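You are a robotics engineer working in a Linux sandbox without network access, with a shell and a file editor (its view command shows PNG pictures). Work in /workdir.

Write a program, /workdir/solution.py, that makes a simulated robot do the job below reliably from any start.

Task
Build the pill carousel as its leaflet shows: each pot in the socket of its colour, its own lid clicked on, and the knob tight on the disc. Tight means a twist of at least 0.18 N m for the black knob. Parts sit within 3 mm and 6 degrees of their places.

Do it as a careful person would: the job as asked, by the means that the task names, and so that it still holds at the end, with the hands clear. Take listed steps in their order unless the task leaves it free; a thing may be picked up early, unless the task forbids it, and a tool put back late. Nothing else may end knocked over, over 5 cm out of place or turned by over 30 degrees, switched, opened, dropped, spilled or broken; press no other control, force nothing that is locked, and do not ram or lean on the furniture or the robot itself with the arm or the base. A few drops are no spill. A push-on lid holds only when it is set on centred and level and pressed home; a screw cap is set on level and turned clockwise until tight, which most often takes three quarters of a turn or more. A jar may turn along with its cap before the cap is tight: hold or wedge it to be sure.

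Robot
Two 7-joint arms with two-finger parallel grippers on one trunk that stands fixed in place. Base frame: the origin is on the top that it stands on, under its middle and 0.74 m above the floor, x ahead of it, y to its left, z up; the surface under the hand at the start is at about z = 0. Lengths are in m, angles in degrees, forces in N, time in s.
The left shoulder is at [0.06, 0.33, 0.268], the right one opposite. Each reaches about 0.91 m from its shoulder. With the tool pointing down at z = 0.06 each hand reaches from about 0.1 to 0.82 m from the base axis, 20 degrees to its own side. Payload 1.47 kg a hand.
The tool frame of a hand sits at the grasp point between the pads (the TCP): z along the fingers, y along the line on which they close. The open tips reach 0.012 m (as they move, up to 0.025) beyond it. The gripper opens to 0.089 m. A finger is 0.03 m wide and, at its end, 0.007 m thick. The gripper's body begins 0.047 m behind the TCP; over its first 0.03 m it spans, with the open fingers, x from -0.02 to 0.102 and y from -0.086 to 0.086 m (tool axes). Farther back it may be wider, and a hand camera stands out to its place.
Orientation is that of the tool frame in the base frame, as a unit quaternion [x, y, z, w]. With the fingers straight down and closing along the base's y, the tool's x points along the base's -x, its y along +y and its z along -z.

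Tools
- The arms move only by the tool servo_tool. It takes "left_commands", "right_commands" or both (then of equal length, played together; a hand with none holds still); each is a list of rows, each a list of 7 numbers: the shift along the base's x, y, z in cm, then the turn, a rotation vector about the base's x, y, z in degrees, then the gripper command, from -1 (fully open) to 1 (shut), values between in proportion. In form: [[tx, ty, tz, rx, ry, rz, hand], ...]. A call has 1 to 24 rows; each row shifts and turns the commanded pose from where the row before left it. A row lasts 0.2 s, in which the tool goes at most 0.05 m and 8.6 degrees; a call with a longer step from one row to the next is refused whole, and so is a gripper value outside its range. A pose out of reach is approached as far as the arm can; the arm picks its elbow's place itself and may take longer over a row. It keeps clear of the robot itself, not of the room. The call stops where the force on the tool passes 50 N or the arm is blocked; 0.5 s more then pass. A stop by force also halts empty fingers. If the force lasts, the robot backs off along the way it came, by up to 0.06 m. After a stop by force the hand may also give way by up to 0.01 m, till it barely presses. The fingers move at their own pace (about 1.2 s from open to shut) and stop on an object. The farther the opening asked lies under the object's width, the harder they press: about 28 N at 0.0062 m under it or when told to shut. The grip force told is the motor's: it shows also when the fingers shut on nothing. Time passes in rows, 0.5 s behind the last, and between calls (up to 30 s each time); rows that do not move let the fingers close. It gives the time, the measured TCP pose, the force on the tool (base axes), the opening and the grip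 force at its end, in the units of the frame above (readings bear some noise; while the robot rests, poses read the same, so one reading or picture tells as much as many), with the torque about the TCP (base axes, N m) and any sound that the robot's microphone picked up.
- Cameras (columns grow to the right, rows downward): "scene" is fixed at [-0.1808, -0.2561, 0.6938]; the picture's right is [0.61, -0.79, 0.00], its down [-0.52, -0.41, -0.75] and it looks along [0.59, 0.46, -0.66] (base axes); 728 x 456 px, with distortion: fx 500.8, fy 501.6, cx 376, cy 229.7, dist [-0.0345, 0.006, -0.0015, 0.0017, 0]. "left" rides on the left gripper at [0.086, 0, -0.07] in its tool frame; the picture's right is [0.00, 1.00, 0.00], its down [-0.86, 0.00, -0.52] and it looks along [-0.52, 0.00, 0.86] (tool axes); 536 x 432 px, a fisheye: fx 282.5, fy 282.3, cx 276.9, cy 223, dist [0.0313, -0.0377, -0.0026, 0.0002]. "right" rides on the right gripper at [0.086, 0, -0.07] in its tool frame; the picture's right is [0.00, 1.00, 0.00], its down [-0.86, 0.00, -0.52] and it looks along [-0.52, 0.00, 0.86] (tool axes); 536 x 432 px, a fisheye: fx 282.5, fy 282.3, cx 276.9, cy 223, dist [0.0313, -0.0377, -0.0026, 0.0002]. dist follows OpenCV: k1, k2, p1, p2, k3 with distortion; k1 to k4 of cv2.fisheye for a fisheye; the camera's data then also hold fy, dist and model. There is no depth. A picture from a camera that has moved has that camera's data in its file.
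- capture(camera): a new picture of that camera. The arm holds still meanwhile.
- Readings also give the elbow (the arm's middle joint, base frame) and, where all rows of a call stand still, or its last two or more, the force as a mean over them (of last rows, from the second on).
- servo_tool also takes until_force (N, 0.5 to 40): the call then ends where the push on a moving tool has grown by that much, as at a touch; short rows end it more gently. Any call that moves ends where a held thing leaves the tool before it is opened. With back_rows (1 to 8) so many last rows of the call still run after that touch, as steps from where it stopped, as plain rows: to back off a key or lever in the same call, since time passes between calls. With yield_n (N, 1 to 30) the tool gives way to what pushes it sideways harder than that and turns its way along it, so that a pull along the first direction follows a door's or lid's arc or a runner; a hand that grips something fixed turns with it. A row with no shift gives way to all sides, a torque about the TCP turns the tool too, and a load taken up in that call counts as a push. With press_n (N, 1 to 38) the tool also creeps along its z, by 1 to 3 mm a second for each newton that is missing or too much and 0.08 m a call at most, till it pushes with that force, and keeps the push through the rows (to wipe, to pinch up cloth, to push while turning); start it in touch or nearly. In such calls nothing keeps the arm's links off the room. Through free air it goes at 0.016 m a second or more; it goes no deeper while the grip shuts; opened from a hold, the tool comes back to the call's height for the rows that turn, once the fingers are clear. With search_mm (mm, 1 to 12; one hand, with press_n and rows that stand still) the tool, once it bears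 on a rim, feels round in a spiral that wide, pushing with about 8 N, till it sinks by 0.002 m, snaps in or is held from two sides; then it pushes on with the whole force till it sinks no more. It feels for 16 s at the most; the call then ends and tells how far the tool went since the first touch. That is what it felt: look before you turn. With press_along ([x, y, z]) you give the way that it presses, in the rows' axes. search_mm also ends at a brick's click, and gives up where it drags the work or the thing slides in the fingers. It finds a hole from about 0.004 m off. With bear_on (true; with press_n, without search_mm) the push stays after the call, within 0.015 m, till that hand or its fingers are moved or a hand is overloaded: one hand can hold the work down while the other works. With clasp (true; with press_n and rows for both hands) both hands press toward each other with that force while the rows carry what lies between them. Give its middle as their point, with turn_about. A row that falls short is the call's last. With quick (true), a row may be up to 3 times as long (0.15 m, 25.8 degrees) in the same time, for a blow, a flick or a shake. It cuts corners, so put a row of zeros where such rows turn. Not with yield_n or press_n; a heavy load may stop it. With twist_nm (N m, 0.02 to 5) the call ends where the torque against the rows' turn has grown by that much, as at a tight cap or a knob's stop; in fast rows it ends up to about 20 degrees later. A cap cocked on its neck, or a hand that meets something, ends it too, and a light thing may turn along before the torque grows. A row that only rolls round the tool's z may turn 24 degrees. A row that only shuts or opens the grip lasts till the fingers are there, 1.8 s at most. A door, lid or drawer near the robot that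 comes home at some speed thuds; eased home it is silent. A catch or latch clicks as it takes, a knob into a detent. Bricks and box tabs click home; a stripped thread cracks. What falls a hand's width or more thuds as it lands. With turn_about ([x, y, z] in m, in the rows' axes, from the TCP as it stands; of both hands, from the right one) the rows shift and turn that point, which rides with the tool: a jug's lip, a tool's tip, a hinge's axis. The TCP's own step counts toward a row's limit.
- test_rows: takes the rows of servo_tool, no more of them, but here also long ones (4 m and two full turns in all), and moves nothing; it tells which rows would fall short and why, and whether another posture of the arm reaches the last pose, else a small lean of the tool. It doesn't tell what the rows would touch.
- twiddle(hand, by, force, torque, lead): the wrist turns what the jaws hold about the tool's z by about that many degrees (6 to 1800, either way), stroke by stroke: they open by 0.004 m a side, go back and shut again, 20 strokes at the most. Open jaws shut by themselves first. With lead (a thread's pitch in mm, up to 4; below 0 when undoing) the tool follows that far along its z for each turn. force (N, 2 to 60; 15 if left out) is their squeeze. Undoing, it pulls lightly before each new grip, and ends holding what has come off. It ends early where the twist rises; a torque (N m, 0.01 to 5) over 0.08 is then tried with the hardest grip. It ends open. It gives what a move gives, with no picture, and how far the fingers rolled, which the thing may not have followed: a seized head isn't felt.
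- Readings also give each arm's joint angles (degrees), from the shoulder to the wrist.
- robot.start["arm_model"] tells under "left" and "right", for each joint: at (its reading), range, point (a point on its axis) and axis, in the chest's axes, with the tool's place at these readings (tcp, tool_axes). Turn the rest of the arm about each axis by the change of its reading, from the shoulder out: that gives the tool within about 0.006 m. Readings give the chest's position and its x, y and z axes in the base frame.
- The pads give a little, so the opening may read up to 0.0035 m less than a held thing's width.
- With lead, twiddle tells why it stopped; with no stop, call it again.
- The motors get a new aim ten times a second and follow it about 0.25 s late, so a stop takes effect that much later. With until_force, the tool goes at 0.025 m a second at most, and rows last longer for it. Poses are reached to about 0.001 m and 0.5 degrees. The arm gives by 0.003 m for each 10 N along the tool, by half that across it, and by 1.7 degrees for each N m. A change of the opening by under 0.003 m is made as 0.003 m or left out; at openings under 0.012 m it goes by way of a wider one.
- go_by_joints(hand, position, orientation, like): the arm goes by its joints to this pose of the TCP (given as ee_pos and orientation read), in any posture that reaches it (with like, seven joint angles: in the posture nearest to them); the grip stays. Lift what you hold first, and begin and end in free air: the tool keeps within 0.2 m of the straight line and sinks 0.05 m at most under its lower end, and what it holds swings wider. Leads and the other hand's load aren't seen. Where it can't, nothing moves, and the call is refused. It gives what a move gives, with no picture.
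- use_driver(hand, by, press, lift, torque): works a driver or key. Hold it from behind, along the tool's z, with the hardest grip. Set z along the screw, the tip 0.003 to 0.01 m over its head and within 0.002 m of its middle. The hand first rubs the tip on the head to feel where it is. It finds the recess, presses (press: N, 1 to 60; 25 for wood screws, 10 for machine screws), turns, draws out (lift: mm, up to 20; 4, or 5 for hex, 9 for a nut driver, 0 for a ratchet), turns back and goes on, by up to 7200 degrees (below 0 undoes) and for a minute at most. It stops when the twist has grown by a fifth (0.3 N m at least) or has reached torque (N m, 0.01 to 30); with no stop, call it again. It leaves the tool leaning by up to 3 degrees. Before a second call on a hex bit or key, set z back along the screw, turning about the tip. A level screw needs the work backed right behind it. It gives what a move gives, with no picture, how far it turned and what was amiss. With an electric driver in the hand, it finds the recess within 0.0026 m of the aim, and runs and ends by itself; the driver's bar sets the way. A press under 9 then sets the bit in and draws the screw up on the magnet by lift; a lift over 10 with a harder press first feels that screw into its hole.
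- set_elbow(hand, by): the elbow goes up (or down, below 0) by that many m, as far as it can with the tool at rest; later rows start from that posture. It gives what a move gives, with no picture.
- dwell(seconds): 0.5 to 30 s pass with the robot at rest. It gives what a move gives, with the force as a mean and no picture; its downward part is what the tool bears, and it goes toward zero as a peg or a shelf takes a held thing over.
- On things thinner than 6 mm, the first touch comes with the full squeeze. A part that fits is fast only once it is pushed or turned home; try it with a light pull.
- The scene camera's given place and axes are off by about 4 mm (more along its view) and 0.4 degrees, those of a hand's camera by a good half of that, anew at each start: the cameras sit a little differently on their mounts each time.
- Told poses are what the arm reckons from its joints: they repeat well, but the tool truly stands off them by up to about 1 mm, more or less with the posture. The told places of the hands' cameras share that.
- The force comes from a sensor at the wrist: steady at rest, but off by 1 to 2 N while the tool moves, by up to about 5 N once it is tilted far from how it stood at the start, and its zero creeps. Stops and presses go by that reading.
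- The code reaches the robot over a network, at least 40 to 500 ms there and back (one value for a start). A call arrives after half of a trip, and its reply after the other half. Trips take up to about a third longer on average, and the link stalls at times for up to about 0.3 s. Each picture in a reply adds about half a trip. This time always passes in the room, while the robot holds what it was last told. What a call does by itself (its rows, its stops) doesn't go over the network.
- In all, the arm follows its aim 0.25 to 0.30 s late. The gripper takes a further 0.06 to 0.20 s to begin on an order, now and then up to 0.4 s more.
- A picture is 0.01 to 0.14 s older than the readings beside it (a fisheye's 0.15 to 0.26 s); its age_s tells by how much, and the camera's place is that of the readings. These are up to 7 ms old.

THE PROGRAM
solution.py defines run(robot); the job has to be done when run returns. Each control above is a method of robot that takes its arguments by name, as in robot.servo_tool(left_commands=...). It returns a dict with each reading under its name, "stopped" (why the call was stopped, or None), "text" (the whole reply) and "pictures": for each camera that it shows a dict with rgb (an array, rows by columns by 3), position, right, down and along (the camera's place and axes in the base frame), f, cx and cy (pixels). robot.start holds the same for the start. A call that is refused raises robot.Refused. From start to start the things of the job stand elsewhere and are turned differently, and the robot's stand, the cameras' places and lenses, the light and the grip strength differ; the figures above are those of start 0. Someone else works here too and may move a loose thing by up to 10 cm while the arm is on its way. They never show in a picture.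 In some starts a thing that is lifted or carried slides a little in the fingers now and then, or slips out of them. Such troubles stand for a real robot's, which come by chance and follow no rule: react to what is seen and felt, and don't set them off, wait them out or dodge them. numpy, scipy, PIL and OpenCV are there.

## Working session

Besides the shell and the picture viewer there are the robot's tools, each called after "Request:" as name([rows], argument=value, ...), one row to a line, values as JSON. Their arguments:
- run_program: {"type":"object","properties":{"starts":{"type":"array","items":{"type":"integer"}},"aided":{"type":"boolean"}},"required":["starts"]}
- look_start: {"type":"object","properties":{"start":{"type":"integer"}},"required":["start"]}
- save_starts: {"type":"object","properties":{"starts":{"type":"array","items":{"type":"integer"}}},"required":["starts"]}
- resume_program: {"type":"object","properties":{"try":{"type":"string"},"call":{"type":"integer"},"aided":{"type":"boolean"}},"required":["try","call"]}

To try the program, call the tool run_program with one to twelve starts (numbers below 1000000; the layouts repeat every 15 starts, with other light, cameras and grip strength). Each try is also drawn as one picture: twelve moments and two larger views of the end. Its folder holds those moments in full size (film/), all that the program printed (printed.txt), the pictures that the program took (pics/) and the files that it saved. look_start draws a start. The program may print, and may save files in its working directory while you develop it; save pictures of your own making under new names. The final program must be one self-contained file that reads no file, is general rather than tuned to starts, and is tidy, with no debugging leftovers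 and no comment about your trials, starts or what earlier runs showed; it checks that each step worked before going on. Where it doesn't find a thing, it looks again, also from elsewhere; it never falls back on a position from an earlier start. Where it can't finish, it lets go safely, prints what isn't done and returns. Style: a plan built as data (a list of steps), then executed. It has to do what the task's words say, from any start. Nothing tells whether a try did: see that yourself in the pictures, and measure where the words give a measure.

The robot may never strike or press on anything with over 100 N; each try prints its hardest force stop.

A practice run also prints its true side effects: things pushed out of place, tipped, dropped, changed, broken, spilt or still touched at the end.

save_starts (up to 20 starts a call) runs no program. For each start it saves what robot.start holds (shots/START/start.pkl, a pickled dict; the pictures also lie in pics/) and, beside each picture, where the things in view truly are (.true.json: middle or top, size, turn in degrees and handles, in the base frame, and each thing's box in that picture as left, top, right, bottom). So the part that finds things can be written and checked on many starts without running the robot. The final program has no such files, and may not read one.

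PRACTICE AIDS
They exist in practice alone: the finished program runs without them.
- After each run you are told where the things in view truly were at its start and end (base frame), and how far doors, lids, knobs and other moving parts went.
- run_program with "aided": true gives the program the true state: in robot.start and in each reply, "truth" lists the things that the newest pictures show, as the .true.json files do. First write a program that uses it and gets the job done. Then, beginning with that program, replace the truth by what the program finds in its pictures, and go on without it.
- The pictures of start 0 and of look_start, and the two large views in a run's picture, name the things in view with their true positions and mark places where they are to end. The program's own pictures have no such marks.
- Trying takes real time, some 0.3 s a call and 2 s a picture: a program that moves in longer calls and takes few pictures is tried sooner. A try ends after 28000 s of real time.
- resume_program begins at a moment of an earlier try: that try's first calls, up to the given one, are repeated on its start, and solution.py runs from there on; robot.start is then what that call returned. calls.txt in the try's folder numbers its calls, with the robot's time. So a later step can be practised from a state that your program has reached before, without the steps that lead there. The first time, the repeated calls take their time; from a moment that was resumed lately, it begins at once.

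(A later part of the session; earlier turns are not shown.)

Request:
run_program(starts=[0,2,4,5,6,8,10,12], aided=true)

```text
start 0: the program ran to its end; ended at 42 s after 23 calls; force stops 0; side effects: none; picture: runs/011_start0/film.png
truly, at the start (base frame, m): carousel base middle [0.406, 0.255, 0.041], turned 82.0 degrees; red pill pot middle [0.188, 0.334, 0.018], turned -114.0 degrees; orange pill pot middle [0.422, 0.445, 0.018], turned 86.0 degrees; yellow pill pot middle [0.271, 0.365, 0.018], turned -147.0 degrees; green pill pot middle [0.198, 0.423, 0.018], turned -140.0 degrees; teal pill pot middle [0.335, 0.493, 0.018], turned 120.0 degrees; blue pill pot middle [0.49, 0.5, 0.018], turned -59.0 degrees; purple pill pot middle [0.571, 0.524, 0.018], turned 34.0 degrees; grey locking disc middle [0.16, 0.563, 0.009], turned 144.0 degrees; red pot lid middle [0.226, 0.249, 0.006], turned 178.0 degrees; orange pot lid middle [0.083, 0.081, 0.006], turned 9.0 degrees; yellow pot lid middle [0.375, -0.072, 0.006], turned 97.0 degrees; green pot lid middle [0.533, -0.015, 0.006], turned -33.0 degrees; teal pot lid middle [0.272, 0.075, 0.006], turned 152.0 degrees; blue pot lid middle [0.194, 0.003, 0.006], turned -93.0 degrees; purple pot lid middle [0.4, 0.1, 0.006], turned -20.0 degrees
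truly, at the end (base frame, m): carousel base middle [0.406, 0.255, 0.041], turned 82.0 degrees; red pill pot middle [0.188, 0.334, 0.018], turned -114.0 degrees; orange pill pot middle [0.422, 0.445, 0.018], turned 86.0 degrees; yellow pill pot middle [0.271, 0.365, 0.018], turned -147.0 degrees; green pill pot middle [0.198, 0.423, 0.018], turned -140.0 degrees; teal pill pot middle [0.335, 0.493, 0.018], turned 120.0 degrees; blue pill pot middle [0.49, 0.5, 0.018], turned -59.0 degrees; purple pill pot middle [0.571, 0.524, 0.018], turned 34.0 degrees; grey locking disc middle [0.16, 0.563, 0.009], turned 144.0 degrees; red pot lid middle [0.226, 0.249, 0.006], turned 178.0 degrees; orange pot lid middle [0.083, 0.081, 0.006], turned 9.0 degrees; yellow pot lid middle [0.375, -0.072, 0.006], turned 97.0 degrees; green pot lid middle [0.533, -0.015, 0.006], turned -33.0 degrees; teal pot lid middle [0.272, 0.075, 0.006], turned 152.0 degrees; blue pot lid middle [0.194, 0.003, 0.006], turned -93.0 degrees; purple pot lid middle [0.4, 0.1, 0.006], turned -20.0 degrees
[-30.1, -36.9, 34.2, 138.4, 5.1, 72.8, 84.9] [-14.5, -32.3, 21.9, 138.5, -3.5, 72.7, 93.2]
[0.5, -31.8, 34.1, 135.5, 2.3, 71.3, 87.8] [39.7, -25.4, 1.6, 135.1, -14.7, 73.3, 103.8]
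[61.5, -23.6, -48.2, 146.1, -21.9, 52.4, -72.5]

start 2: the program ran to its end; ended at 40 s after 24 calls; force stops 0; side effects: none; picture: runs/011_start2/film.png
truly, at the start (base frame, m): carousel base middle [0.232, 0.333, 0.041], turned -75.0 degrees; red pill pot middle [0.106, 0.495, 0.018], turned 8.0 degrees; orange pill pot middle [0.173, 0.509, 0.018], turned 103.0 degrees; yellow pill pot middle [0.297, 0.515, 0.018], turned -159.0 degrees; green pill pot middle [0.02, 0.416, 0.018], turned 125.0 degrees; teal pill pot middle [0.0, 0.57, 0.018], turned 74.0 degrees; blue pill pot middle [0.035, 0.206, 0.018], turned -164.0 degrees; purple pill pot middle [0.272, 0.583, 0.018], turned 50.0 degrees; grey locking disc middle [0.137, 0.607, 0.009], turned -176.0 degrees; red pot lid middle [0.406, 0.028, 0.006], turned 28.0 degrees; orange pot lid middle [0.15, 0.074, 0.006], turned 176.0 degrees; yellow pot lid middle [0.315, 0.054, 0.006], turned 172.0 degrees; green pot lid middle [0.162, 0.16, 0.006], turned -120.0 degrees; teal pot lid middle [0.426, 0.144, 0.006], turned -46.0 degrees; blue pot lid middle [0.352, 0.152, 0.006], turned -56.0 degrees; purple pot lid middle [0.146, -0.045, 0.006], turned 35.0 degrees
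truly, at the end (base frame, m): carousel base middle [0.232, 0.333, 0.041], turned -75.0 degrees; red pill pot middle [0.106, 0.495, 0.018], turned 8.0 degrees; orange pill pot middle [0.173, 0.509, 0.018], turned 103.0 degrees; yellow pill pot middle [0.297, 0.515, 0.018], turned -159.0 degrees; green pill pot middle [0.02, 0.416, 0.018], turned 125.0 degrees; teal pill pot middle [0.0, 0.57, 0.018], turned 74.0 degrees; blue pill pot middle [0.035, 0.206, 0.018], turned -164.0 degrees; purple pill pot middle [0.272, 0.583, 0.018], turned 50.0 degrees; grey locking disc middle [0.137, 0.607, 0.009], turned -176.0 degrees; red pot lid middle [0.406, 0.028, 0.006], turned 28.0 degrees; orange pot lid middle [0.15, 0.074, 0.006], turned 176.0 degrees; yellow pot lid middle [0.315, 0.054, 0.006], turned 172.0 degrees; green pot lid middle [0.162, 0.16, 0.006], turned -120.0 degrees; teal pot lid middle [0.426, 0.144, 0.006], turned -46.0 degrees; blue pot lid middle [0.352, 0.152, 0.006], turned -56.0 degrees; purple pot lid middle [0.146, -0.045, 0.006], turned 35.0 degrees
[-56.3, -35.7, 31.5, 138.6, 2.7, 72.5, 87.3] [-29.7, -30.1, 10.1, 138.4, -10.5, 73.5, 100.0]
[2.3, -31.4, 32.7, 135.6, 1.5, 71.3, 88.5] [9.0, -29.4, 27.3, 135.5, -2.0, 71.4, 91.8]
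[23.8, -29.6, 39.9, 132.4, 3.5, 70.4, 86.5] [60.1, -21.8, 9.6, 132.1, -12.2, 71.6, 100.9]
[54.6, -84.4, -49.1, 167.7, -49.1, 92.4, -43.4]

start 4: the program ran to its end; ended at 39 s after 23 calls; force stops 0; side effects: none; picture: runs/011_start4/film.png
truly, at the start (base frame, m): carousel base middle [0.36, 0.195, 0.041], turned -108.0 degrees; red pill pot middle [0.195, 0.38, 0.018], turned 149.0 degrees; orange pill pot middle [0.595, 0.492, 0.018], turned 125.0 degrees; yellow pill pot middle [0.21, 0.537, 0.018], turned 70.0 degrees; green pill pot middle [0.484, 0.575, 0.018], turned -10.0 degrees; teal pill pot middle [0.475, 0.329, 0.018], turned -105.0 degrees; blue pill pot middle [0.206, 0.253, 0.018], turned 75.0 degrees; purple pill pot middle [0.278, 0.585, 0.018], turned 39.0 degrees; grey locking disc middle [0.372, 0.538, 0.009], turned 81.0 degrees; red pot lid middle [0.133, -0.031, 0.006], turned 172.0 degrees; orange pot lid middle [0.137, 0.268, 0.006], turned 94.0 degrees; yellow pot lid middle [0.353, -0.078, 0.006], turned -126.0 degrees; green pot lid middle [0.224, 0.459, 0.006], turned -90.0 degrees; teal pot lid middle [0.332, 0.025, 0.006], turned 148.0 degrees; blue pot lid middle [0.121, 0.192, 0.006], turned 106.0 degrees; purple pot lid middle [0.528, -0.037, 0.006], turned 122.0 degrees
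truly, at the end (base frame, m): carousel base middle [0.36, 0.195, 0.041], turned -108.0 degrees; red pill pot middle [0.195, 0.38, 0.018], turned 149.0 degrees; orange pill pot middle [0.595, 0.492, 0.018], turned 125.0 degrees; yellow pill pot middle [0.21, 0.537, 0.018], turned 70.0 degrees; green pill pot middle [0.484, 0.575, 0.018], turned -10.0 degrees; teal pill pot middle [0.475, 0.329, 0.018], turned -105.0 degrees; blue pill pot middle [0.206, 0.253, 0.018], turned 75.0 degrees; purple pill pot middle [0.278, 0.585, 0.018], turned 39.0 degrees; grey locking disc middle [0.372, 0.538, 0.009], turned 81.0 degrees; red pot lid middle [0.133, -0.031, 0.006], turned 172.0 degrees; orange pot lid middle [0.137, 0.268, 0.006], turned 94.0 degrees; yellow pot lid middle [0.353, -0.078, 0.006], turned -126.0 degrees; green pot lid middle [0.224, 0.459, 0.006], turned -90.0 degrees; teal pot lid middle [0.332, 0.025, 0.006], turned 148.0 degrees; blue pot lid middle [0.121, 0.192, 0.006], turned 106.0 degrees; purple pot lid middle [0.528, -0.037, 0.006], turned 122.0 degrees
[6.2, -30.1, 29.7, 135.5, -0.8, 71.4, 90.8] [17.3, -27.5, 20.6, 135.4, -6.0, 71.7, 95.8]
[31.4, -26.9, 33.8, 132.5, -0.5, 70.2, 90.3] [42.6, -24.2, 24.4, 132.5, -5.6, 70.4, 94.9]
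[58.6, -25.4, -34.0, 151.2, -17.9, 51.8, -75.7]

start 5: the program ran to its end; ended at 35 s after 23 calls; force stops 0; side effects: none; picture: runs/011_start5/film.png
truly, at the start (base frame, m): carousel base middle [0.35, 0.24, 0.041], turned -99.0 degrees; red pill pot middle [0.44, 0.612, 0.018], turned -73.0 degrees; orange pill pot middle [0.455, 0.458, 0.018], turned -155.0 degrees; yellow pill pot middle [0.207, 0.113, 0.018], turned -17.0 degrees; green pill pot middle [0.533, 0.589, 0.018], turned -140.0 degrees; teal pill pot middle [0.292, 0.486, 0.018], turned -112.0 degrees; blue pill pot middle [0.427, 0.546, 0.018], turned 81.0 degrees; purple pill pot middle [0.39, 0.401, 0.018], turned 117.0 degrees; grey locking disc middle [0.316, 0.6, 0.009], turned -65.0 degrees; red pot lid middle [0.18, 0.335, 0.006], turned -4.0 degrees; orange pot lid middle [0.274, -0.041, 0.006], turned 23.0 degrees; yellow pot lid middle [0.341, -0.046, 0.006], turned -14.0 degrees; green pot lid middle [0.176, 0.228, 0.006], turned -59.0 degrees; teal pot lid middle [0.504, -0.005, 0.006], turned 158.0 degrees; blue pot lid middle [0.112, 0.057, 0.006], turned 109.0 degrees; purple pot lid middle [0.417, 0.043, 0.006], turned -98.0 degrees
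truly, at the end (base frame, m): carousel base middle [0.35, 0.24, 0.041], turned -99.0 degrees; red pill pot middle [0.44, 0.612, 0.018], turned -73.0 degrees; orange pill pot middle [0.455, 0.458, 0.018], turned -155.0 degrees; yellow pill pot middle [0.207, 0.113, 0.018], turned -17.0 degrees; green pill pot middle [0.533, 0.589, 0.018], turned -140.0 degrees; teal pill pot middle [0.292, 0.486, 0.018], turned -112.0 degrees; blue pill pot middle [0.427, 0.546, 0.018], turned 81.0 degrees; purple pill pot middle [0.39, 0.401, 0.018], turned 117.0 degrees; grey locking disc middle [0.316, 0.6, 0.009], turned -65.0 degrees; red pot lid middle [0.18, 0.335, 0.006], turned -4.0 degrees; orange pot lid middle [0.274, -0.041, 0.006], turned 23.0 degrees; yellow pot lid middle [0.341, -0.046, 0.006], turned -14.0 degrees; green pot lid middle [0.176, 0.228, 0.006], turned -59.0 degrees; teal pot lid middle [0.504, -0.005, 0.006], turned 158.0 degrees; blue pot lid middle [0.112, 0.057, 0.006], turned 109.0 degrees; purple pot lid middle [0.417, 0.043, 0.006], turned -98.0 degrees
[-22.3, -34.3, 28.2, 138.5, 0.4, 72.5, 89.5] [-16.3, -32.7, 23.5, 138.5, -2.8, 72.6, 92.6]
[-1.0, -32.2, 35.3, 135.4, 3.1, 71.3, 86.8] [31.7, -25.7, 8.3, 135.1, -11.8, 72.7, 100.9]
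[60.6, -35.8, -42.8, 154.7, -28.3, 57.0, -67.0]

start 6: the program ran to its end; ended at 34 s after 25 calls; force stops 0; side effects: none; picture: runs/011_start6/film.png
truly, at the start (base frame, m): carousel base middle [0.235, 0.347, 0.041], turned -81.0 degrees; red pill pot middle [-0.001, 0.415, 0.018], turned -4.0 degrees; orange pill pot middle [0.077, 0.439, 0.018], turned -167.0 degrees; yellow pill pot middle [0.112, 0.499, 0.018], turned -88.0 degrees; green pill pot middle [0.293, 0.702, 0.018], turned 20.0 degrees; teal pill pot middle [0.286, 0.569, 0.018], turned 173.0 degrees; blue pill pot middle [0.056, 0.23, 0.018], turned -53.0 degrees; purple pill pot middle [0.271, 0.502, 0.018], turned -87.0 degrees; grey locking disc middle [0.134, 0.657, 0.009], turned -147.0 degrees; red pot lid middle [0.293, 0.155, 0.006], turned -76.0 degrees; orange pot lid middle [0.292, 0.019, 0.006], turned 162.0 degrees; yellow pot lid middle [0.092, 0.037, 0.006], turned 118.0 degrees; green pot lid middle [0.09, 0.118, 0.006], turned 170.0 degrees; teal pot lid middle [0.358, 0.159, 0.006], turned 87.0 degrees; blue pot lid middle [0.367, 0.026, 0.006], turned 64.0 degrees; purple pot lid middle [0.203, 0.179, 0.006], turned -96.0 degrees
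truly, at the end (base frame, m): carousel base middle [0.235, 0.347, 0.041], turned -81.0 degrees; red pill pot middle [-0.001, 0.415, 0.018], turned -4.0 degrees; orange pill pot middle [0.077, 0.439, 0.018], turned -167.0 degrees; yellow pill pot middle [0.112, 0.499, 0.018], turned -88.0 degrees; green pill pot middle [0.293, 0.702, 0.018], turned 20.0 degrees; teal pill pot middle [0.286, 0.569, 0.018], turned 173.0 degrees; blue pill pot middle [0.056, 0.23, 0.018], turned -53.0 degrees; purple pill pot middle [0.271, 0.502, 0.018], turned -87.0 degrees; grey locking disc middle [0.134, 0.657, 0.009], turned -147.0 degrees; red pot lid middle [0.293, 0.155, 0.006], turned -76.0 degrees; orange pot lid middle [0.292, 0.019, 0.006], turned 162.0 degrees; yellow pot lid middle [0.092, 0.037, 0.006], turned 118.0 degrees; green pot lid middle [0.09, 0.118, 0.006], turned 170.0 degrees; teal pot lid middle [0.358, 0.159, 0.006], turned 87.0 degrees; blue pot lid middle [0.367, 0.026, 0.006], turned 64.0 degrees; purple pot lid middle [0.203, 0.179, 0.006], turned -96.0 degrees
[-53.2, -34.5, 29.0, 138.5, 0.8, 72.5, 89.3] [-47.5, -33.0, 24.5, 138.5, -2.2, 72.5, 92.2]
[-29.7, -37.0, 33.8, 138.5, 5.0, 72.6, 85.0] [-9.9, -31.5, 18.1, 138.6, -5.6, 72.7, 95.2]
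[4.6, -30.4, 31.1, 135.3, -0.2, 71.4, 90.2] [15.7, -27.7, 22.1, 135.3, -5.5, 71.8, 95.3]
[30.0, -27.3, 34.8, 132.4, 0.5, 70.3, 89.2] [40.7, -24.5, 25.9, 132.4, -4.5, 70.5, 93.7]
[41.4, -75.9, -44.4, 168.7, -42.7, 84.1, -51.3]

start 8: the program ran to its end; ended at 32 s after 23 calls; force stops 0; side effects: none; picture: runs/011_start8/film.png
truly, at the start (base frame, m): carousel base middle [0.384, 0.185, 0.041], turned -100.0 degrees; red pill pot middle [0.17, 0.401, 0.018], turned -92.0 degrees; orange pill pot middle [0.397, 0.355, 0.018], turned 154.0 degrees; yellow pill pot middle [0.227, 0.385, 0.018], turned 166.0 degrees; green pill pot middle [0.506, 0.39, 0.018], turned 59.0 degrees; teal pill pot middle [0.55, 0.513, 0.018], turned -8.0 degrees; blue pill pot middle [0.203, 0.262, 0.018], turned -16.0 degrees; purple pill pot middle [0.456, 0.56, 0.018], turned -174.0 degrees; grey locking disc middle [0.273, 0.563, 0.009], turned 30.0 degrees; red pot lid middle [0.428, -0.002, 0.006], turned 8.0 degrees; orange pot lid middle [0.202, 0.123, 0.006], turned 82.0 degrees; yellow pot lid middle [0.337, -0.029, 0.006], turned -167.0 degrees; green pot lid middle [0.342, -0.106, 0.006], turned 86.0 degrees; teal pot lid middle [0.184, -0.11, 0.006], turned -90.0 degrees; blue pot lid middle [0.491, -0.066, 0.006], turned 175.0 degrees; purple pot lid middle [0.168, 0.026, 0.006], turned 122.0 degrees
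truly, at the end (base frame, m): carousel base middle [0.384, 0.185, 0.041], turned -100.0 degrees; red pill pot middle [0.17, 0.401, 0.018], turned -92.0 degrees; orange pill pot middle [0.397, 0.355, 0.018], turned 154.0 degrees; yellow pill pot middle [0.227, 0.385, 0.018], turned 166.0 degrees; green pill pot middle [0.506, 0.39, 0.018], turned 59.0 degrees; teal pill pot middle [0.55, 0.513, 0.018], turned -8.0 degrees; blue pill pot middle [0.203, 0.262, 0.018], turned -16.0 degrees; purple pill pot middle [0.456, 0.56, 0.018], turned -174.0 degrees; grey locking disc middle [0.273, 0.563, 0.009], turned 30.0 degrees; red pot lid middle [0.428, -0.002, 0.006], turned 8.0 degrees; orange pot lid middle [0.202, 0.123, 0.006], turned 82.0 degrees; yellow pot lid middle [0.337, -0.029, 0.006], turned -167.0 degrees; green pot lid middle [0.342, -0.106, 0.006], turned 86.0 degrees; teal pot lid middle [0.184, -0.11, 0.006], turned -90.0 degrees; blue pot lid middle [0.491, -0.066, 0.006], turned 175.0 degrees; purple pot lid middle [0.168, 0.026, 0.006], turned 122.0 degrees
[-25.7, -35.5, 30.9, 138.5, 2.3, 72.5, 87.8] [1.0, -30.0, 9.4, 138.3, -10.8, 73.5, 100.6]
[31.9, -26.6, 33.3, 132.3, -0.6, 70.5, 90.3] [42.4, -24.2, 24.6, 132.3, -5.3, 70.7, 94.5]
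[52.3, -17.7, -27.8, 146.9, -10.8, 49.5, -81.4]

start 10: the program ran to its end; ended at 33 s after 24 calls; force stops 0; side effects: none; picture: runs/011_start10/film.png
truly, at the start (base frame, m): carousel base middle [0.347, 0.236, 0.041], turned -96.0 degrees; red pill pot middle [0.48, 0.402, 0.018], turned -169.0 degrees; orange pill pot middle [0.197, 0.284, 0.018], turned 56.0 degrees; yellow pill pot middle [0.178, 0.088, 0.018], turned 148.0 degrees; green pill pot middle [0.352, 0.455, 0.018], turned -164.0 degrees; teal pill pot middle [0.149, 0.166, 0.018], turned -104.0 degrees; blue pill pot middle [0.43, 0.523, 0.018], turned -28.0 degrees; purple pill pot middle [0.158, 0.366, 0.018], turned -163.0 degrees; grey locking disc middle [0.263, 0.63, 0.009], turned -27.0 degrees; red pot lid middle [0.35, -0.074, 0.006], turned -33.0 degrees; orange pot lid middle [0.243, 0.006, 0.006], turned 27.0 degrees; yellow pot lid middle [0.422, -0.067, 0.006], turned 92.0 degrees; green pot lid middle [0.441, 0.018, 0.006], turned 90.0 degrees; teal pot lid middle [0.354, 0.043, 0.006], turned -97.0 degrees; blue pot lid middle [0.292, 0.075, 0.006], turned 111.0 degrees; purple pot lid middle [0.046, 0.1, 0.006], turned 8.0 degrees
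truly, at the end (base frame, m): carousel base middle [0.347, 0.236, 0.041], turned -96.0 degrees; red pill pot middle [0.48, 0.402, 0.018], turned -169.0 degrees; orange pill pot middle [0.197, 0.284, 0.018], turned 56.0 degrees; yellow pill pot middle [0.178, 0.088, 0.018], turned 148.0 degrees; green pill pot middle [0.352, 0.455, 0.018], turned -164.0 degrees; teal pill pot middle [0.149, 0.166, 0.018], turned -104.0 degrees; blue pill pot middle [0.43, 0.523, 0.018], turned -28.0 degrees; purple pill pot middle [0.158, 0.366, 0.018], turned -163.0 degrees; grey locking disc middle [0.263, 0.63, 0.009], turned -27.0 degrees; red pot lid middle [0.35, -0.074, 0.006], turned -33.0 degrees; orange pot lid middle [0.243, 0.006, 0.006], turned 27.0 degrees; yellow pot lid middle [0.422, -0.067, 0.006], turned 92.0 degrees; green pot lid middle [0.441, 0.018, 0.006], turned 90.0 degrees; teal pot lid middle [0.354, 0.043, 0.006], turned -97.0 degrees; blue pot lid middle [0.292, 0.075, 0.006], turned 111.0 degrees; purple pot lid middle [0.046, 0.1, 0.006], turned 8.0 degrees
[-27.9, -36.2, 32.7, 138.4, 3.5, 72.7, 86.6] [-5.1, -30.6, 14.6, 138.3, -8.2, 73.2, 97.9]
[10.7, -28.8, 25.8, 135.4, -2.9, 71.5, 92.7] [24.5, -26.5, 14.4, 135.3, -8.8, 72.1, 98.3]
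[39.7, -24.7, 27.0, 132.4, -4.3, 70.3, 93.8] [56.5, -22.3, 12.7, 132.3, -10.7, 71.2, 99.6]
[71.6, -43.0, -51.7, 153.9, -37.4, 61.9, -59.7]

start 12: the program ran to its end; ended at 31 s after 24 calls; force stops 0; side effects: none; picture: runs/011_start12/film.png
truly, at the start (base frame, m): carousel base middle [0.294, 0.27, 0.041], turned -83.0 degrees; red pill pot middle [0.296, 0.637, 0.018], turned -54.0 degrees; orange pill pot middle [0.106, 0.252, 0.018], turned 119.0 degrees; yellow pill pot middle [0.291, 0.484, 0.018], turned -14.0 degrees; green pill pot middle [0.041, 0.243, 0.018], turned 172.0 degrees; teal pill pot middle [0.228, 0.556, 0.018], turned -57.0 degrees; blue pill pot middle [0.376, 0.462, 0.018], turned -9.0 degrees; purple pill pot middle [0.363, 0.566, 0.018], turned 23.0 degrees; grey locking disc middle [0.113, 0.509, 0.009], turned 149.0 degrees; red pot lid middle [0.345, 0.023, 0.006], turned 86.0 degrees; orange pot lid middle [0.239, 0.086, 0.006], turned 166.0 degrees; yellow pot lid middle [0.251, -0.021, 0.006], turned 163.0 degrees; green pot lid middle [0.146, 0.134, 0.006], turned 159.0 degrees; teal pot lid middle [0.333, 0.094, 0.006], turned -84.0 degrees; blue pot lid middle [0.111, -0.043, 0.006], turned 7.0 degrees; purple pot lid middle [0.398, 0.112, 0.006], turned -76.0 degrees
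truly, at the end (base frame, m): carousel base middle [0.294, 0.27, 0.041], turned -83.0 degrees; red pill pot middle [0.296, 0.637, 0.018], turned -54.0 degrees; orange pill pot middle [0.106, 0.252, 0.018], turned 119.0 degrees; yellow pill pot middle [0.291, 0.484, 0.018], turned -14.0 degrees; green pill pot middle [0.041, 0.243, 0.018], turned 172.0 degrees; teal pill pot middle [0.228, 0.556, 0.018], turned -57.0 degrees; blue pill pot middle [0.376, 0.462, 0.018], turned -9.0 degrees; purple pill pot middle [0.363, 0.566, 0.018], turned 23.0 degrees; grey locking disc middle [0.113, 0.509, 0.009], turned 149.0 degrees; red pot lid middle [0.345, 0.023, 0.006], turned 86.0 degrees; orange pot lid middle [0.239, 0.086, 0.006], turned 166.0 degrees; yellow pot lid middle [0.251, -0.021, 0.006], turned 163.0 degrees; green pot lid middle [0.146, 0.134, 0.006], turned 159.0 degrees; teal pot lid middle [0.333, 0.094, 0.006], turned -84.0 degrees; blue pot lid middle [0.111, -0.043, 0.006], turned 7.0 degrees; purple pot lid middle [0.398, 0.112, 0.006], turned -76.0 degrees
[-19.4, -33.7, 25.9, 138.6, -1.0, 72.4, 90.8] [-9.8, -31.5, 18.3, 138.5, -5.8, 72.8, 95.4]
[4.6, -30.3, 30.9, 135.3, -0.1, 71.5, 90.1] [15.2, -27.8, 22.3, 135.3, -5.2, 71.7, 94.9]
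[29.5, -27.6, 35.3, 132.6, 0.6, 70.1, 89.5] [40.6, -24.6, 26.1, 132.6, -4.7, 70.3, 94.3]
[57.5, -56.8, -42.4, 164.0, -37.2, 69.2, -58.4]
```

```bash
cd /workdir; ls runs; tail -n 4 runs/01[1-9]*/printed.txt | cut -c1-200; ls $(ls -d runs/* | tail -1)/pics
```

```text
003_start13
004_start13
005_start13
006_start13
007_start13
008_start13
009_start13
010_start13
011_start0
011_start10
011_start12
011_start2
011_start4
011_start5
011_start6
011_start8
==> runs/011_start0/printed.txt <==
[-30.1, -36.9, 34.2, 138.4, 5.1, 72.8, 84.9] [-14.5, -32.3, 21.9, 138.5, -3.5, 72.7, 93.2]
[0.5, -31.8, 34.1, 135.5, 2.3, 71.3, 87.8] [39.7, -25.4, 1.6, 135.1, -14.7, 73.3, 103.8]
[61.5, -23.6, -48.2, 146.1, -21.9, 52.4, -72.5]

==> runs/011_start10/printed.txt <==
[-27.9, -36.2, 32.7, 138.4, 3.5, 72.7, 86.6] [-5.1, -30.6, 14.6, 138.3, -8.2, 73.2, 97.9]
[10.7, -28.8, 25.8, 135.4, -2.9, 71.5, 92.7] [24.5, -26.5, 14.4, 135.3, -8.8, 72.1, 98.3]
[39.7, -24.7, 27.0, 132.4, -4.3, 70.3, 93.8] [56.5, -22.3, 12.7, 132.3, -10.7, 71.2, 99.6]
[71.6, -43.0, -51.7, 153.9, -37.4, 61.9, -59.7]

==> runs/011_start12/printed.txt <==
[-19.4, -33.7, 25.9, 138.6, -1.0, 72.4, 90.8] [-9.8, -31.5, 18.3, 138.5, -5.8, 72.8, 95.4]
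[4.6, -30.3, 30.9, 135.3, -0.1, 71.5, 90.1] [15.2, -27.8, 22.3, 135.3, -5.2, 71.7, 94.9]
[29.5, -27.6, 35.3, 132.6, 0.6, 70.1, 89.5] [40.6, -24.6, 26.1, 132.6, -4.7, 70.3, 94.3]
[57.5, -56.8, -42.4, 164.0, -37.2, 69.2, -58.4]

==> runs/011_start2/printed.txt <==
[-56.3, -35.7, 31.5, 138.6, 2.7, 72.5, 87.3] [-29.7, -30.1, 10.1, 138.4, -10.5, 73.5, 100.0]
[2.3, -31.4, 32.7, 135.6, 1.5, 71.3, 88.5] [9.0, -29.4, 27.3, 135.5, -2.0, 71.4, 91.8]
[23.8, -29.6, 39.9, 132.4, 3.5, 70.4, 86.5] [60.1, -21.8, 9.6, 132.1, -12.2, 71.6, 100.9]
[54.6, -84.4, -49.1, 167.7, -49.1, 92.4, -43.4]

==> runs/011_start4/printed.txt <==
[6.2, -30.1, 29.7, 135.5, -0.8, 71.4, 90.8] [17.3, -27.5, 20.6, 135.4, -6.0, 71.7, 95.8]
[31.4, -26.9, 33.8, 132.5, -0.5, 70.2, 90.3] [42.6, -24.2, 24.4, 132.5, -5.6, 70.4, 94.9]
[58.6, -25.4, -34.0, 151.2, -17.9, 51.8, -75.7]

==> runs/011_start5/printed.txt <==
[-22.3, -34.3, 28.2, 138.5, 0.4, 72.5, 89.5] [-16.3, -32.7, 23.5, 138.5, -2.8, 72.6, 92.6]
[-1.0, -32.2, 35.3, 135.4, 3.1, 71.3, 86.8] [31.7, -25.7, 8.3, 135.1, -11.8, 72.7, 100.9]
[60.6, -35.8, -42.8, 154.7, -28.3, 57.0, -67.0]

==> runs/011_start6/printed.txt <==
[-29.7, -37.0, 33.8, 138.5, 5.0, 72.6, 85.0] [-9.9, -31.5, 18.1, 138.6, -5.6, 72.7, 95.2]
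[4.6, -30.4, 31.1, 135.3, -0.2, 71.4, 90.2] [15.7, -27.7, 22.1, 135.3, -5.5, 71.8, 95.3]
[30.0, -27.3, 34.8, 132.4, 0.5, 70.3, 89.2] [40.7, -24.5, 25.9, 132.4, -4.5, 70.5, 93.7]
[41.4, -75.9, -44.4, 168.7, -42.7, 84.1, -51.3]

==> runs/011_start8/printed.txt <==
[-25.7, -35.5, 30.9, 138.5, 2.3, 72.5, 87.8] [1.0, -30.0, 9.4, 138.3, -10.8, 73.5, 100.6]
[31.9, -26.6, 33.3, 132.3, -0.6, 70.5, 90.3] [42.4, -24.2, 24.6, 132.3, -5.3, 70.7, 94.5]
[52.3, -17.7, -27.8, 146.9, -10.8, 49.5, -81.4]
000_left.json
000_left.png
000_right.json
000_right.png
000_scene.json
000_scene.png
005_left.json
005_left.png
007_left.json
007_left.png
009_left.json
009_left.png
013_left.json
013_left.png
015_left.json
015_left.png
019_left.json
019_left.png
020_scene.json
020_scene.png
022_left.json
022_left.png
025_left.json
025_left.png
027_left.json
027_left.png
```

```bash
cd /workdir && ls . src dev runs && cat src/10_head.py src/40_arm.py
```

```text
.:
dev
pics
runs
shots
solution.py
src
start0
v

dev:
mont.py
pk2png.py
t1.py
t2.py
t3.py
vlib.py
xlib.py

runs:
003_start13
004_start13
005_start13
006_start13
007_start13
008_start13
009_start13
010_start13
011_start0
011_start10
011_start12
011_start2
011_start4
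011_start5
011_start6
011_start8

src:
10_head.py
40_arm.py
"""Builds the pill carousel: pots into their sockets, lids clicked on, disc, knob.

The hand cameras find the parts and measure them, on the table and in the fingers,
by fitting their outlines.  The plan is a list of steps; each step checks its result
by touch, sound or sight and is tried again when that check fails.

Lengths are in m and angles in degrees.  A pose of a hand is the array
[x, y, z, heading, pitch]: heading is the compass direction of the hand's camera side,
and pitch raises that side by a turn about the line on which the fingers close.
"""
from dataclasses import dataclass, field

import cv2
import numpy as np
from scipy.optimize import least_squares
from scipy.spatial.transform import Rotation

# ---------------------------------------------------------------- the kit and the robot

HUES = {"red": 3, "orange": 24, "yellow": 47, "green": 114,
        "teal": 179, "blue": 223, "purple": 273}
COLOURS = list(HUES)  # clockwise round the carousel


@dataclass(frozen=True)
class Shape:
    """A round part: its outline as circles (radius, height), and where it is gripped."""
    outline: tuple
    height: float
    grip_width: float = 0.0
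    tip_height: float = 0.0

    @property
    def radius(self):
        return max(r for r, _ in self.outline)


SHAPES = {
    "pot": Shape(((0.0168, 0.0), (0.0175, 0.0007), (0.0175, 0.0353), (0.0168, 0.036)),
                 0.036, 0.035, 0.0165),
    "lid": Shape(((0.021, 0.0), (0.021, 0.0105), (0.0202, 0.0115)), 0.0115, 0.042, 0.002),
    "disc": Shape(((0.056, 0.0), (0.056, 0.004)), 0.0172, 0.024, 0.006),
    "knob": Shape(((0.0158, 0.0), (0.0158, 0.0185), (0.0135, 0.021)), 0.021, 0.0317, 0.003),
    "ring": Shape(((0.0214, 0.0), (0.0214, 0.012)), 0.012),
    "post": Shape(((0.009, 0.0), (0.009, 0.04), (0.004, 0.07)), 0.07, 0.018, 0.026),
}
PLATE_RADIUS, PLATE_TOP = 0.106, 0.012
SOCKET_CIRCLE = 0.066
RING_TOP, POT_TOP, LID_TOP, STUD_TOP = 0.024, 0.048, 0.052, 0.082
# Height of a part's foot where it first meets its place, and where it rests when set on.
ENTRY = {"pot": RING_TOP, "lid": POT_TOP, "disc": STUD_TOP, "knob": STUD_TOP}
REST = {"pot": PLATE_TOP, "lid": 0.0403, "disc": 0.0523, "knob": 0.0772}
KNOB_HOME = 0.0695
THREAD_PITCH_MM = 1.25

SHOULDERS = {"left": np.array([0.06, 0.33]), "right": np.array([0.06, -0.33])}
OPEN = 0.089
NEAR, FAR = 0.2, 0.7  # easy reach from the shoulder with the fingers straight down
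UP = np.array([0.0, 0.0, 1.0])


class Trouble(Exception):
    """A step did not go as meant."""


class Slipped(Trouble):
    """The part is no longer in the fingers."""


def wrap(angle):
    return (angle + 180.0) % 360.0 - 180.0


def compass(angle):
    angle = np.radians(angle)
    return np.stack([np.cos(angle), np.sin(angle)], axis=-1)


def bearing(vector):
    return float(np.degrees(np.arctan2(vector[1], vector[0])))


def length(vector):
    return np.linalg.norm(vector, axis=-1)


def unit(vector):
    return vector / np.maximum(length(vector), 1e-12)[..., None]


def attitude(pose):
    """The tool's axes at a pose."""
    return Rotation.from_euler("ZXY", [pose[3], 180.0, pose[4]], degrees=True)


def shifted(pose, shift):
    return np.r_[pose[:3] + shift, pose[3:]]


# ---------------------------------------------------------------- moving an arm

class Arm:
    """One arm: keeps the pose it was last told, moves it, and notes what it hears."""

    def __init__(self, robot, name, readings):
        self.robot, self.name, self.readings = robot, name, readings
        self.shoulder = SHOULDERS[name]
        self.opening = OPEN
        self.sounds = []
        self.aim = self.measured()

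    def read(self, what):
        return self.readings[f"{self.name}_{what}"]

    def measured(self):
        return np.array(self.read("ee_pos")), Rotation.from_quat(self.read("orientation"))

    @property
    def pose(self):
        """The told pose, with the heading counted as the wrist is wound."""
        place, turn = self.aim
        x_axis, y_axis, z_axis = turn.as_matrix().T
        wrist = self.read("joint angles")[6] * (1 if self.name == "left" else -1)
        wound = bearing(place[:2] - self.shoulder) + wrist
        heading = wound + wrap(bearing(y_axis) + 90.0 - wound)
        return np.r_[place, heading, np.degrees(np.arctan2(x_axis[2], -z_axis[2]))]

    def polar(self, swing, radius, z, wrist, pitch=0.0):
        return np.r_[self.shoulder + radius * compass(swing), z, swing + wrist, pitch]

    def wrist_at(self, pose):
        return pose[3] - bearing(pose[:2] - self.shoulder)

    def radius_at(self, place):
        return float(length(place[:2] - self.shoulder))

    def rows(self, poses):
        place, turn = self.aim
        grip = float(np.clip(1.0 - 2.0 * self.opening / OPEN, -1.0, 1.0))
        rows = []
        for pose in poses:
            after = attitude(pose)
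            rows.append([*((pose[:3] - place) * 100.0).tolist(),
                         *(after * turn.inv()).as_rotvec(degrees=True).tolist(), grip])
            place, turn = pose[:3], after
        return rows

    def paced(self, path, step, turn=7.8):
        """Poses along a path from the present pose, one for each row."""
        path = np.vstack([self.pose, *path])
        change = np.diff(path, axis=0)
        cost = np.maximum(length(change[:, :3]) / step, length(change[:, 3:]) / turn)
        cost = np.r_[0.0, np.cumsum(np.where(cost < 1e-9, 1.5, cost))]  # a repeat is a pause
        marks = np.linspace(0.0, cost[-1], int(np.ceil(cost[-1])) + 1)[1:]
        if cost[-1] > 0.5:
            marks = np.r_[marks[:-1], cost[-1] - 0.25 * marks[0], cost[-1]]
        return np.column_stack([np.interp(marks, cost, column) for column in path.T])

    def reaches(self, path):
        poses = self.paced(path, 0.02, 10.0)
        if len(poses) > 24:
            keep = np.linspace(0, len(poses) - 6, 20).round().astype(int)[1:]
            poses = np.vstack([poses[keep], poses[-5:]])
        try:
            reply = self.robot.test_rows(**{f"{self.name}_commands": self.rows(poses)})
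        except self.robot.Refused:
            return False
        return "fall short" not in reply["text"]

    def call(self, tool, **arguments):
        reply = getattr(self.robot, tool)(**arguments)
        self.readings.update(reply)
        self.sounds += [line for line in reply["text"].splitlines() if line.startswith("heard")]
        return reply

    def servo(self, poses, **options):
        """Runs through poses; tells whether the call ended early at a touch or a twist."""
        for first in range(0, len(poses), 24):
            part = poses[first:first + 24]
            reply = self.call("servo_tool", **{f"{self.name}_commands": self.rows(part)},
                              **options)
            self.aim = part[-1][:3].copy(), attitude(part[-1])
            why = reply["stopped"] or ""
            if "out of reach" in reply["text"]:
                self.aim = self.measured()
                raise Trouble(f"the {self.name} arm fell short of a pose")
            if why and not (options and "asked" in why) and "search_mm" not in options:
                self.aim = self.measured()
                raise Trouble(why)
            if why:
                return True
        return False

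    def follow(self, path, step=0.04):
        """Moves through free air and comes to rest at the path's end."""
        goal = path[-1]
        for _ in range(3):
            self.servo([*self.paced(path, step), goal])
            place, turn = self.measured()
            if (length(place - goal[:3]) < 0.0025
                    and (turn * attitude(goal).inv()).magnitude() < np.radians(1.2)):
                return
            self.aim, path, step = (place, turn), [goal], 0.01
        raise Trouble(f"the {self.name} arm did not arrive")

    def feel(self, goal, force=4.0, step=0.005):
        """Moves straight towards a pose and stops at a touch; tells whether there was one."""
        start = self.aim[0]
        touched = self.servo(self.paced([goal], step), until_force=force)
        if touched:
            way = unit(goal[:3] - start)
            self.aim = start + way * ((self.measured()[0] - start) @ way), self.aim[1]
        return touched

    def trim(self):
        """Counts further moves from where the tool is, so that its lag is made up."""
        self.aim = self.measured()

    def press(self, force, path=None, rows=3, **options):
        """Pushes down with a force, standing still or along a path."""
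        poses = [self.pose] * rows if path is None else self.paced(path, 0.005)
        stopped = self.servo(poses, press_n=force, **options)
        give = 0.0003 * max(self.read("contact_force")[2], 0.0)
        self.aim[0][2] = self.height - give
        return stopped

    @property
    def height(self):
        return self.read("ee_pos")[2]

    def grip(self, opening):
        self.opening = opening
        place, turn = self.aim
        grip = float(np.clip(1.0 - 2.0 * opening / OPEN, -1.0, 1.0))
        reply = self.call("servo_tool", **{f"{self.name}_commands": [[0.0] * 6 + [grip]]})
        self.aim = self.measured() if reply["stopped"] else (place, turn)
        return self.read("gripper_width")

    def raise_elbow(self):
        """Brings an elbow that has swung out back on top."""
        if abs(self.read("joint angles")[2]) > 25.0:
            try:
                self.call("set_elbow", hand=self.name, by=0.3)
                self.trim()
            except self.robot.Refused:
                pass
```

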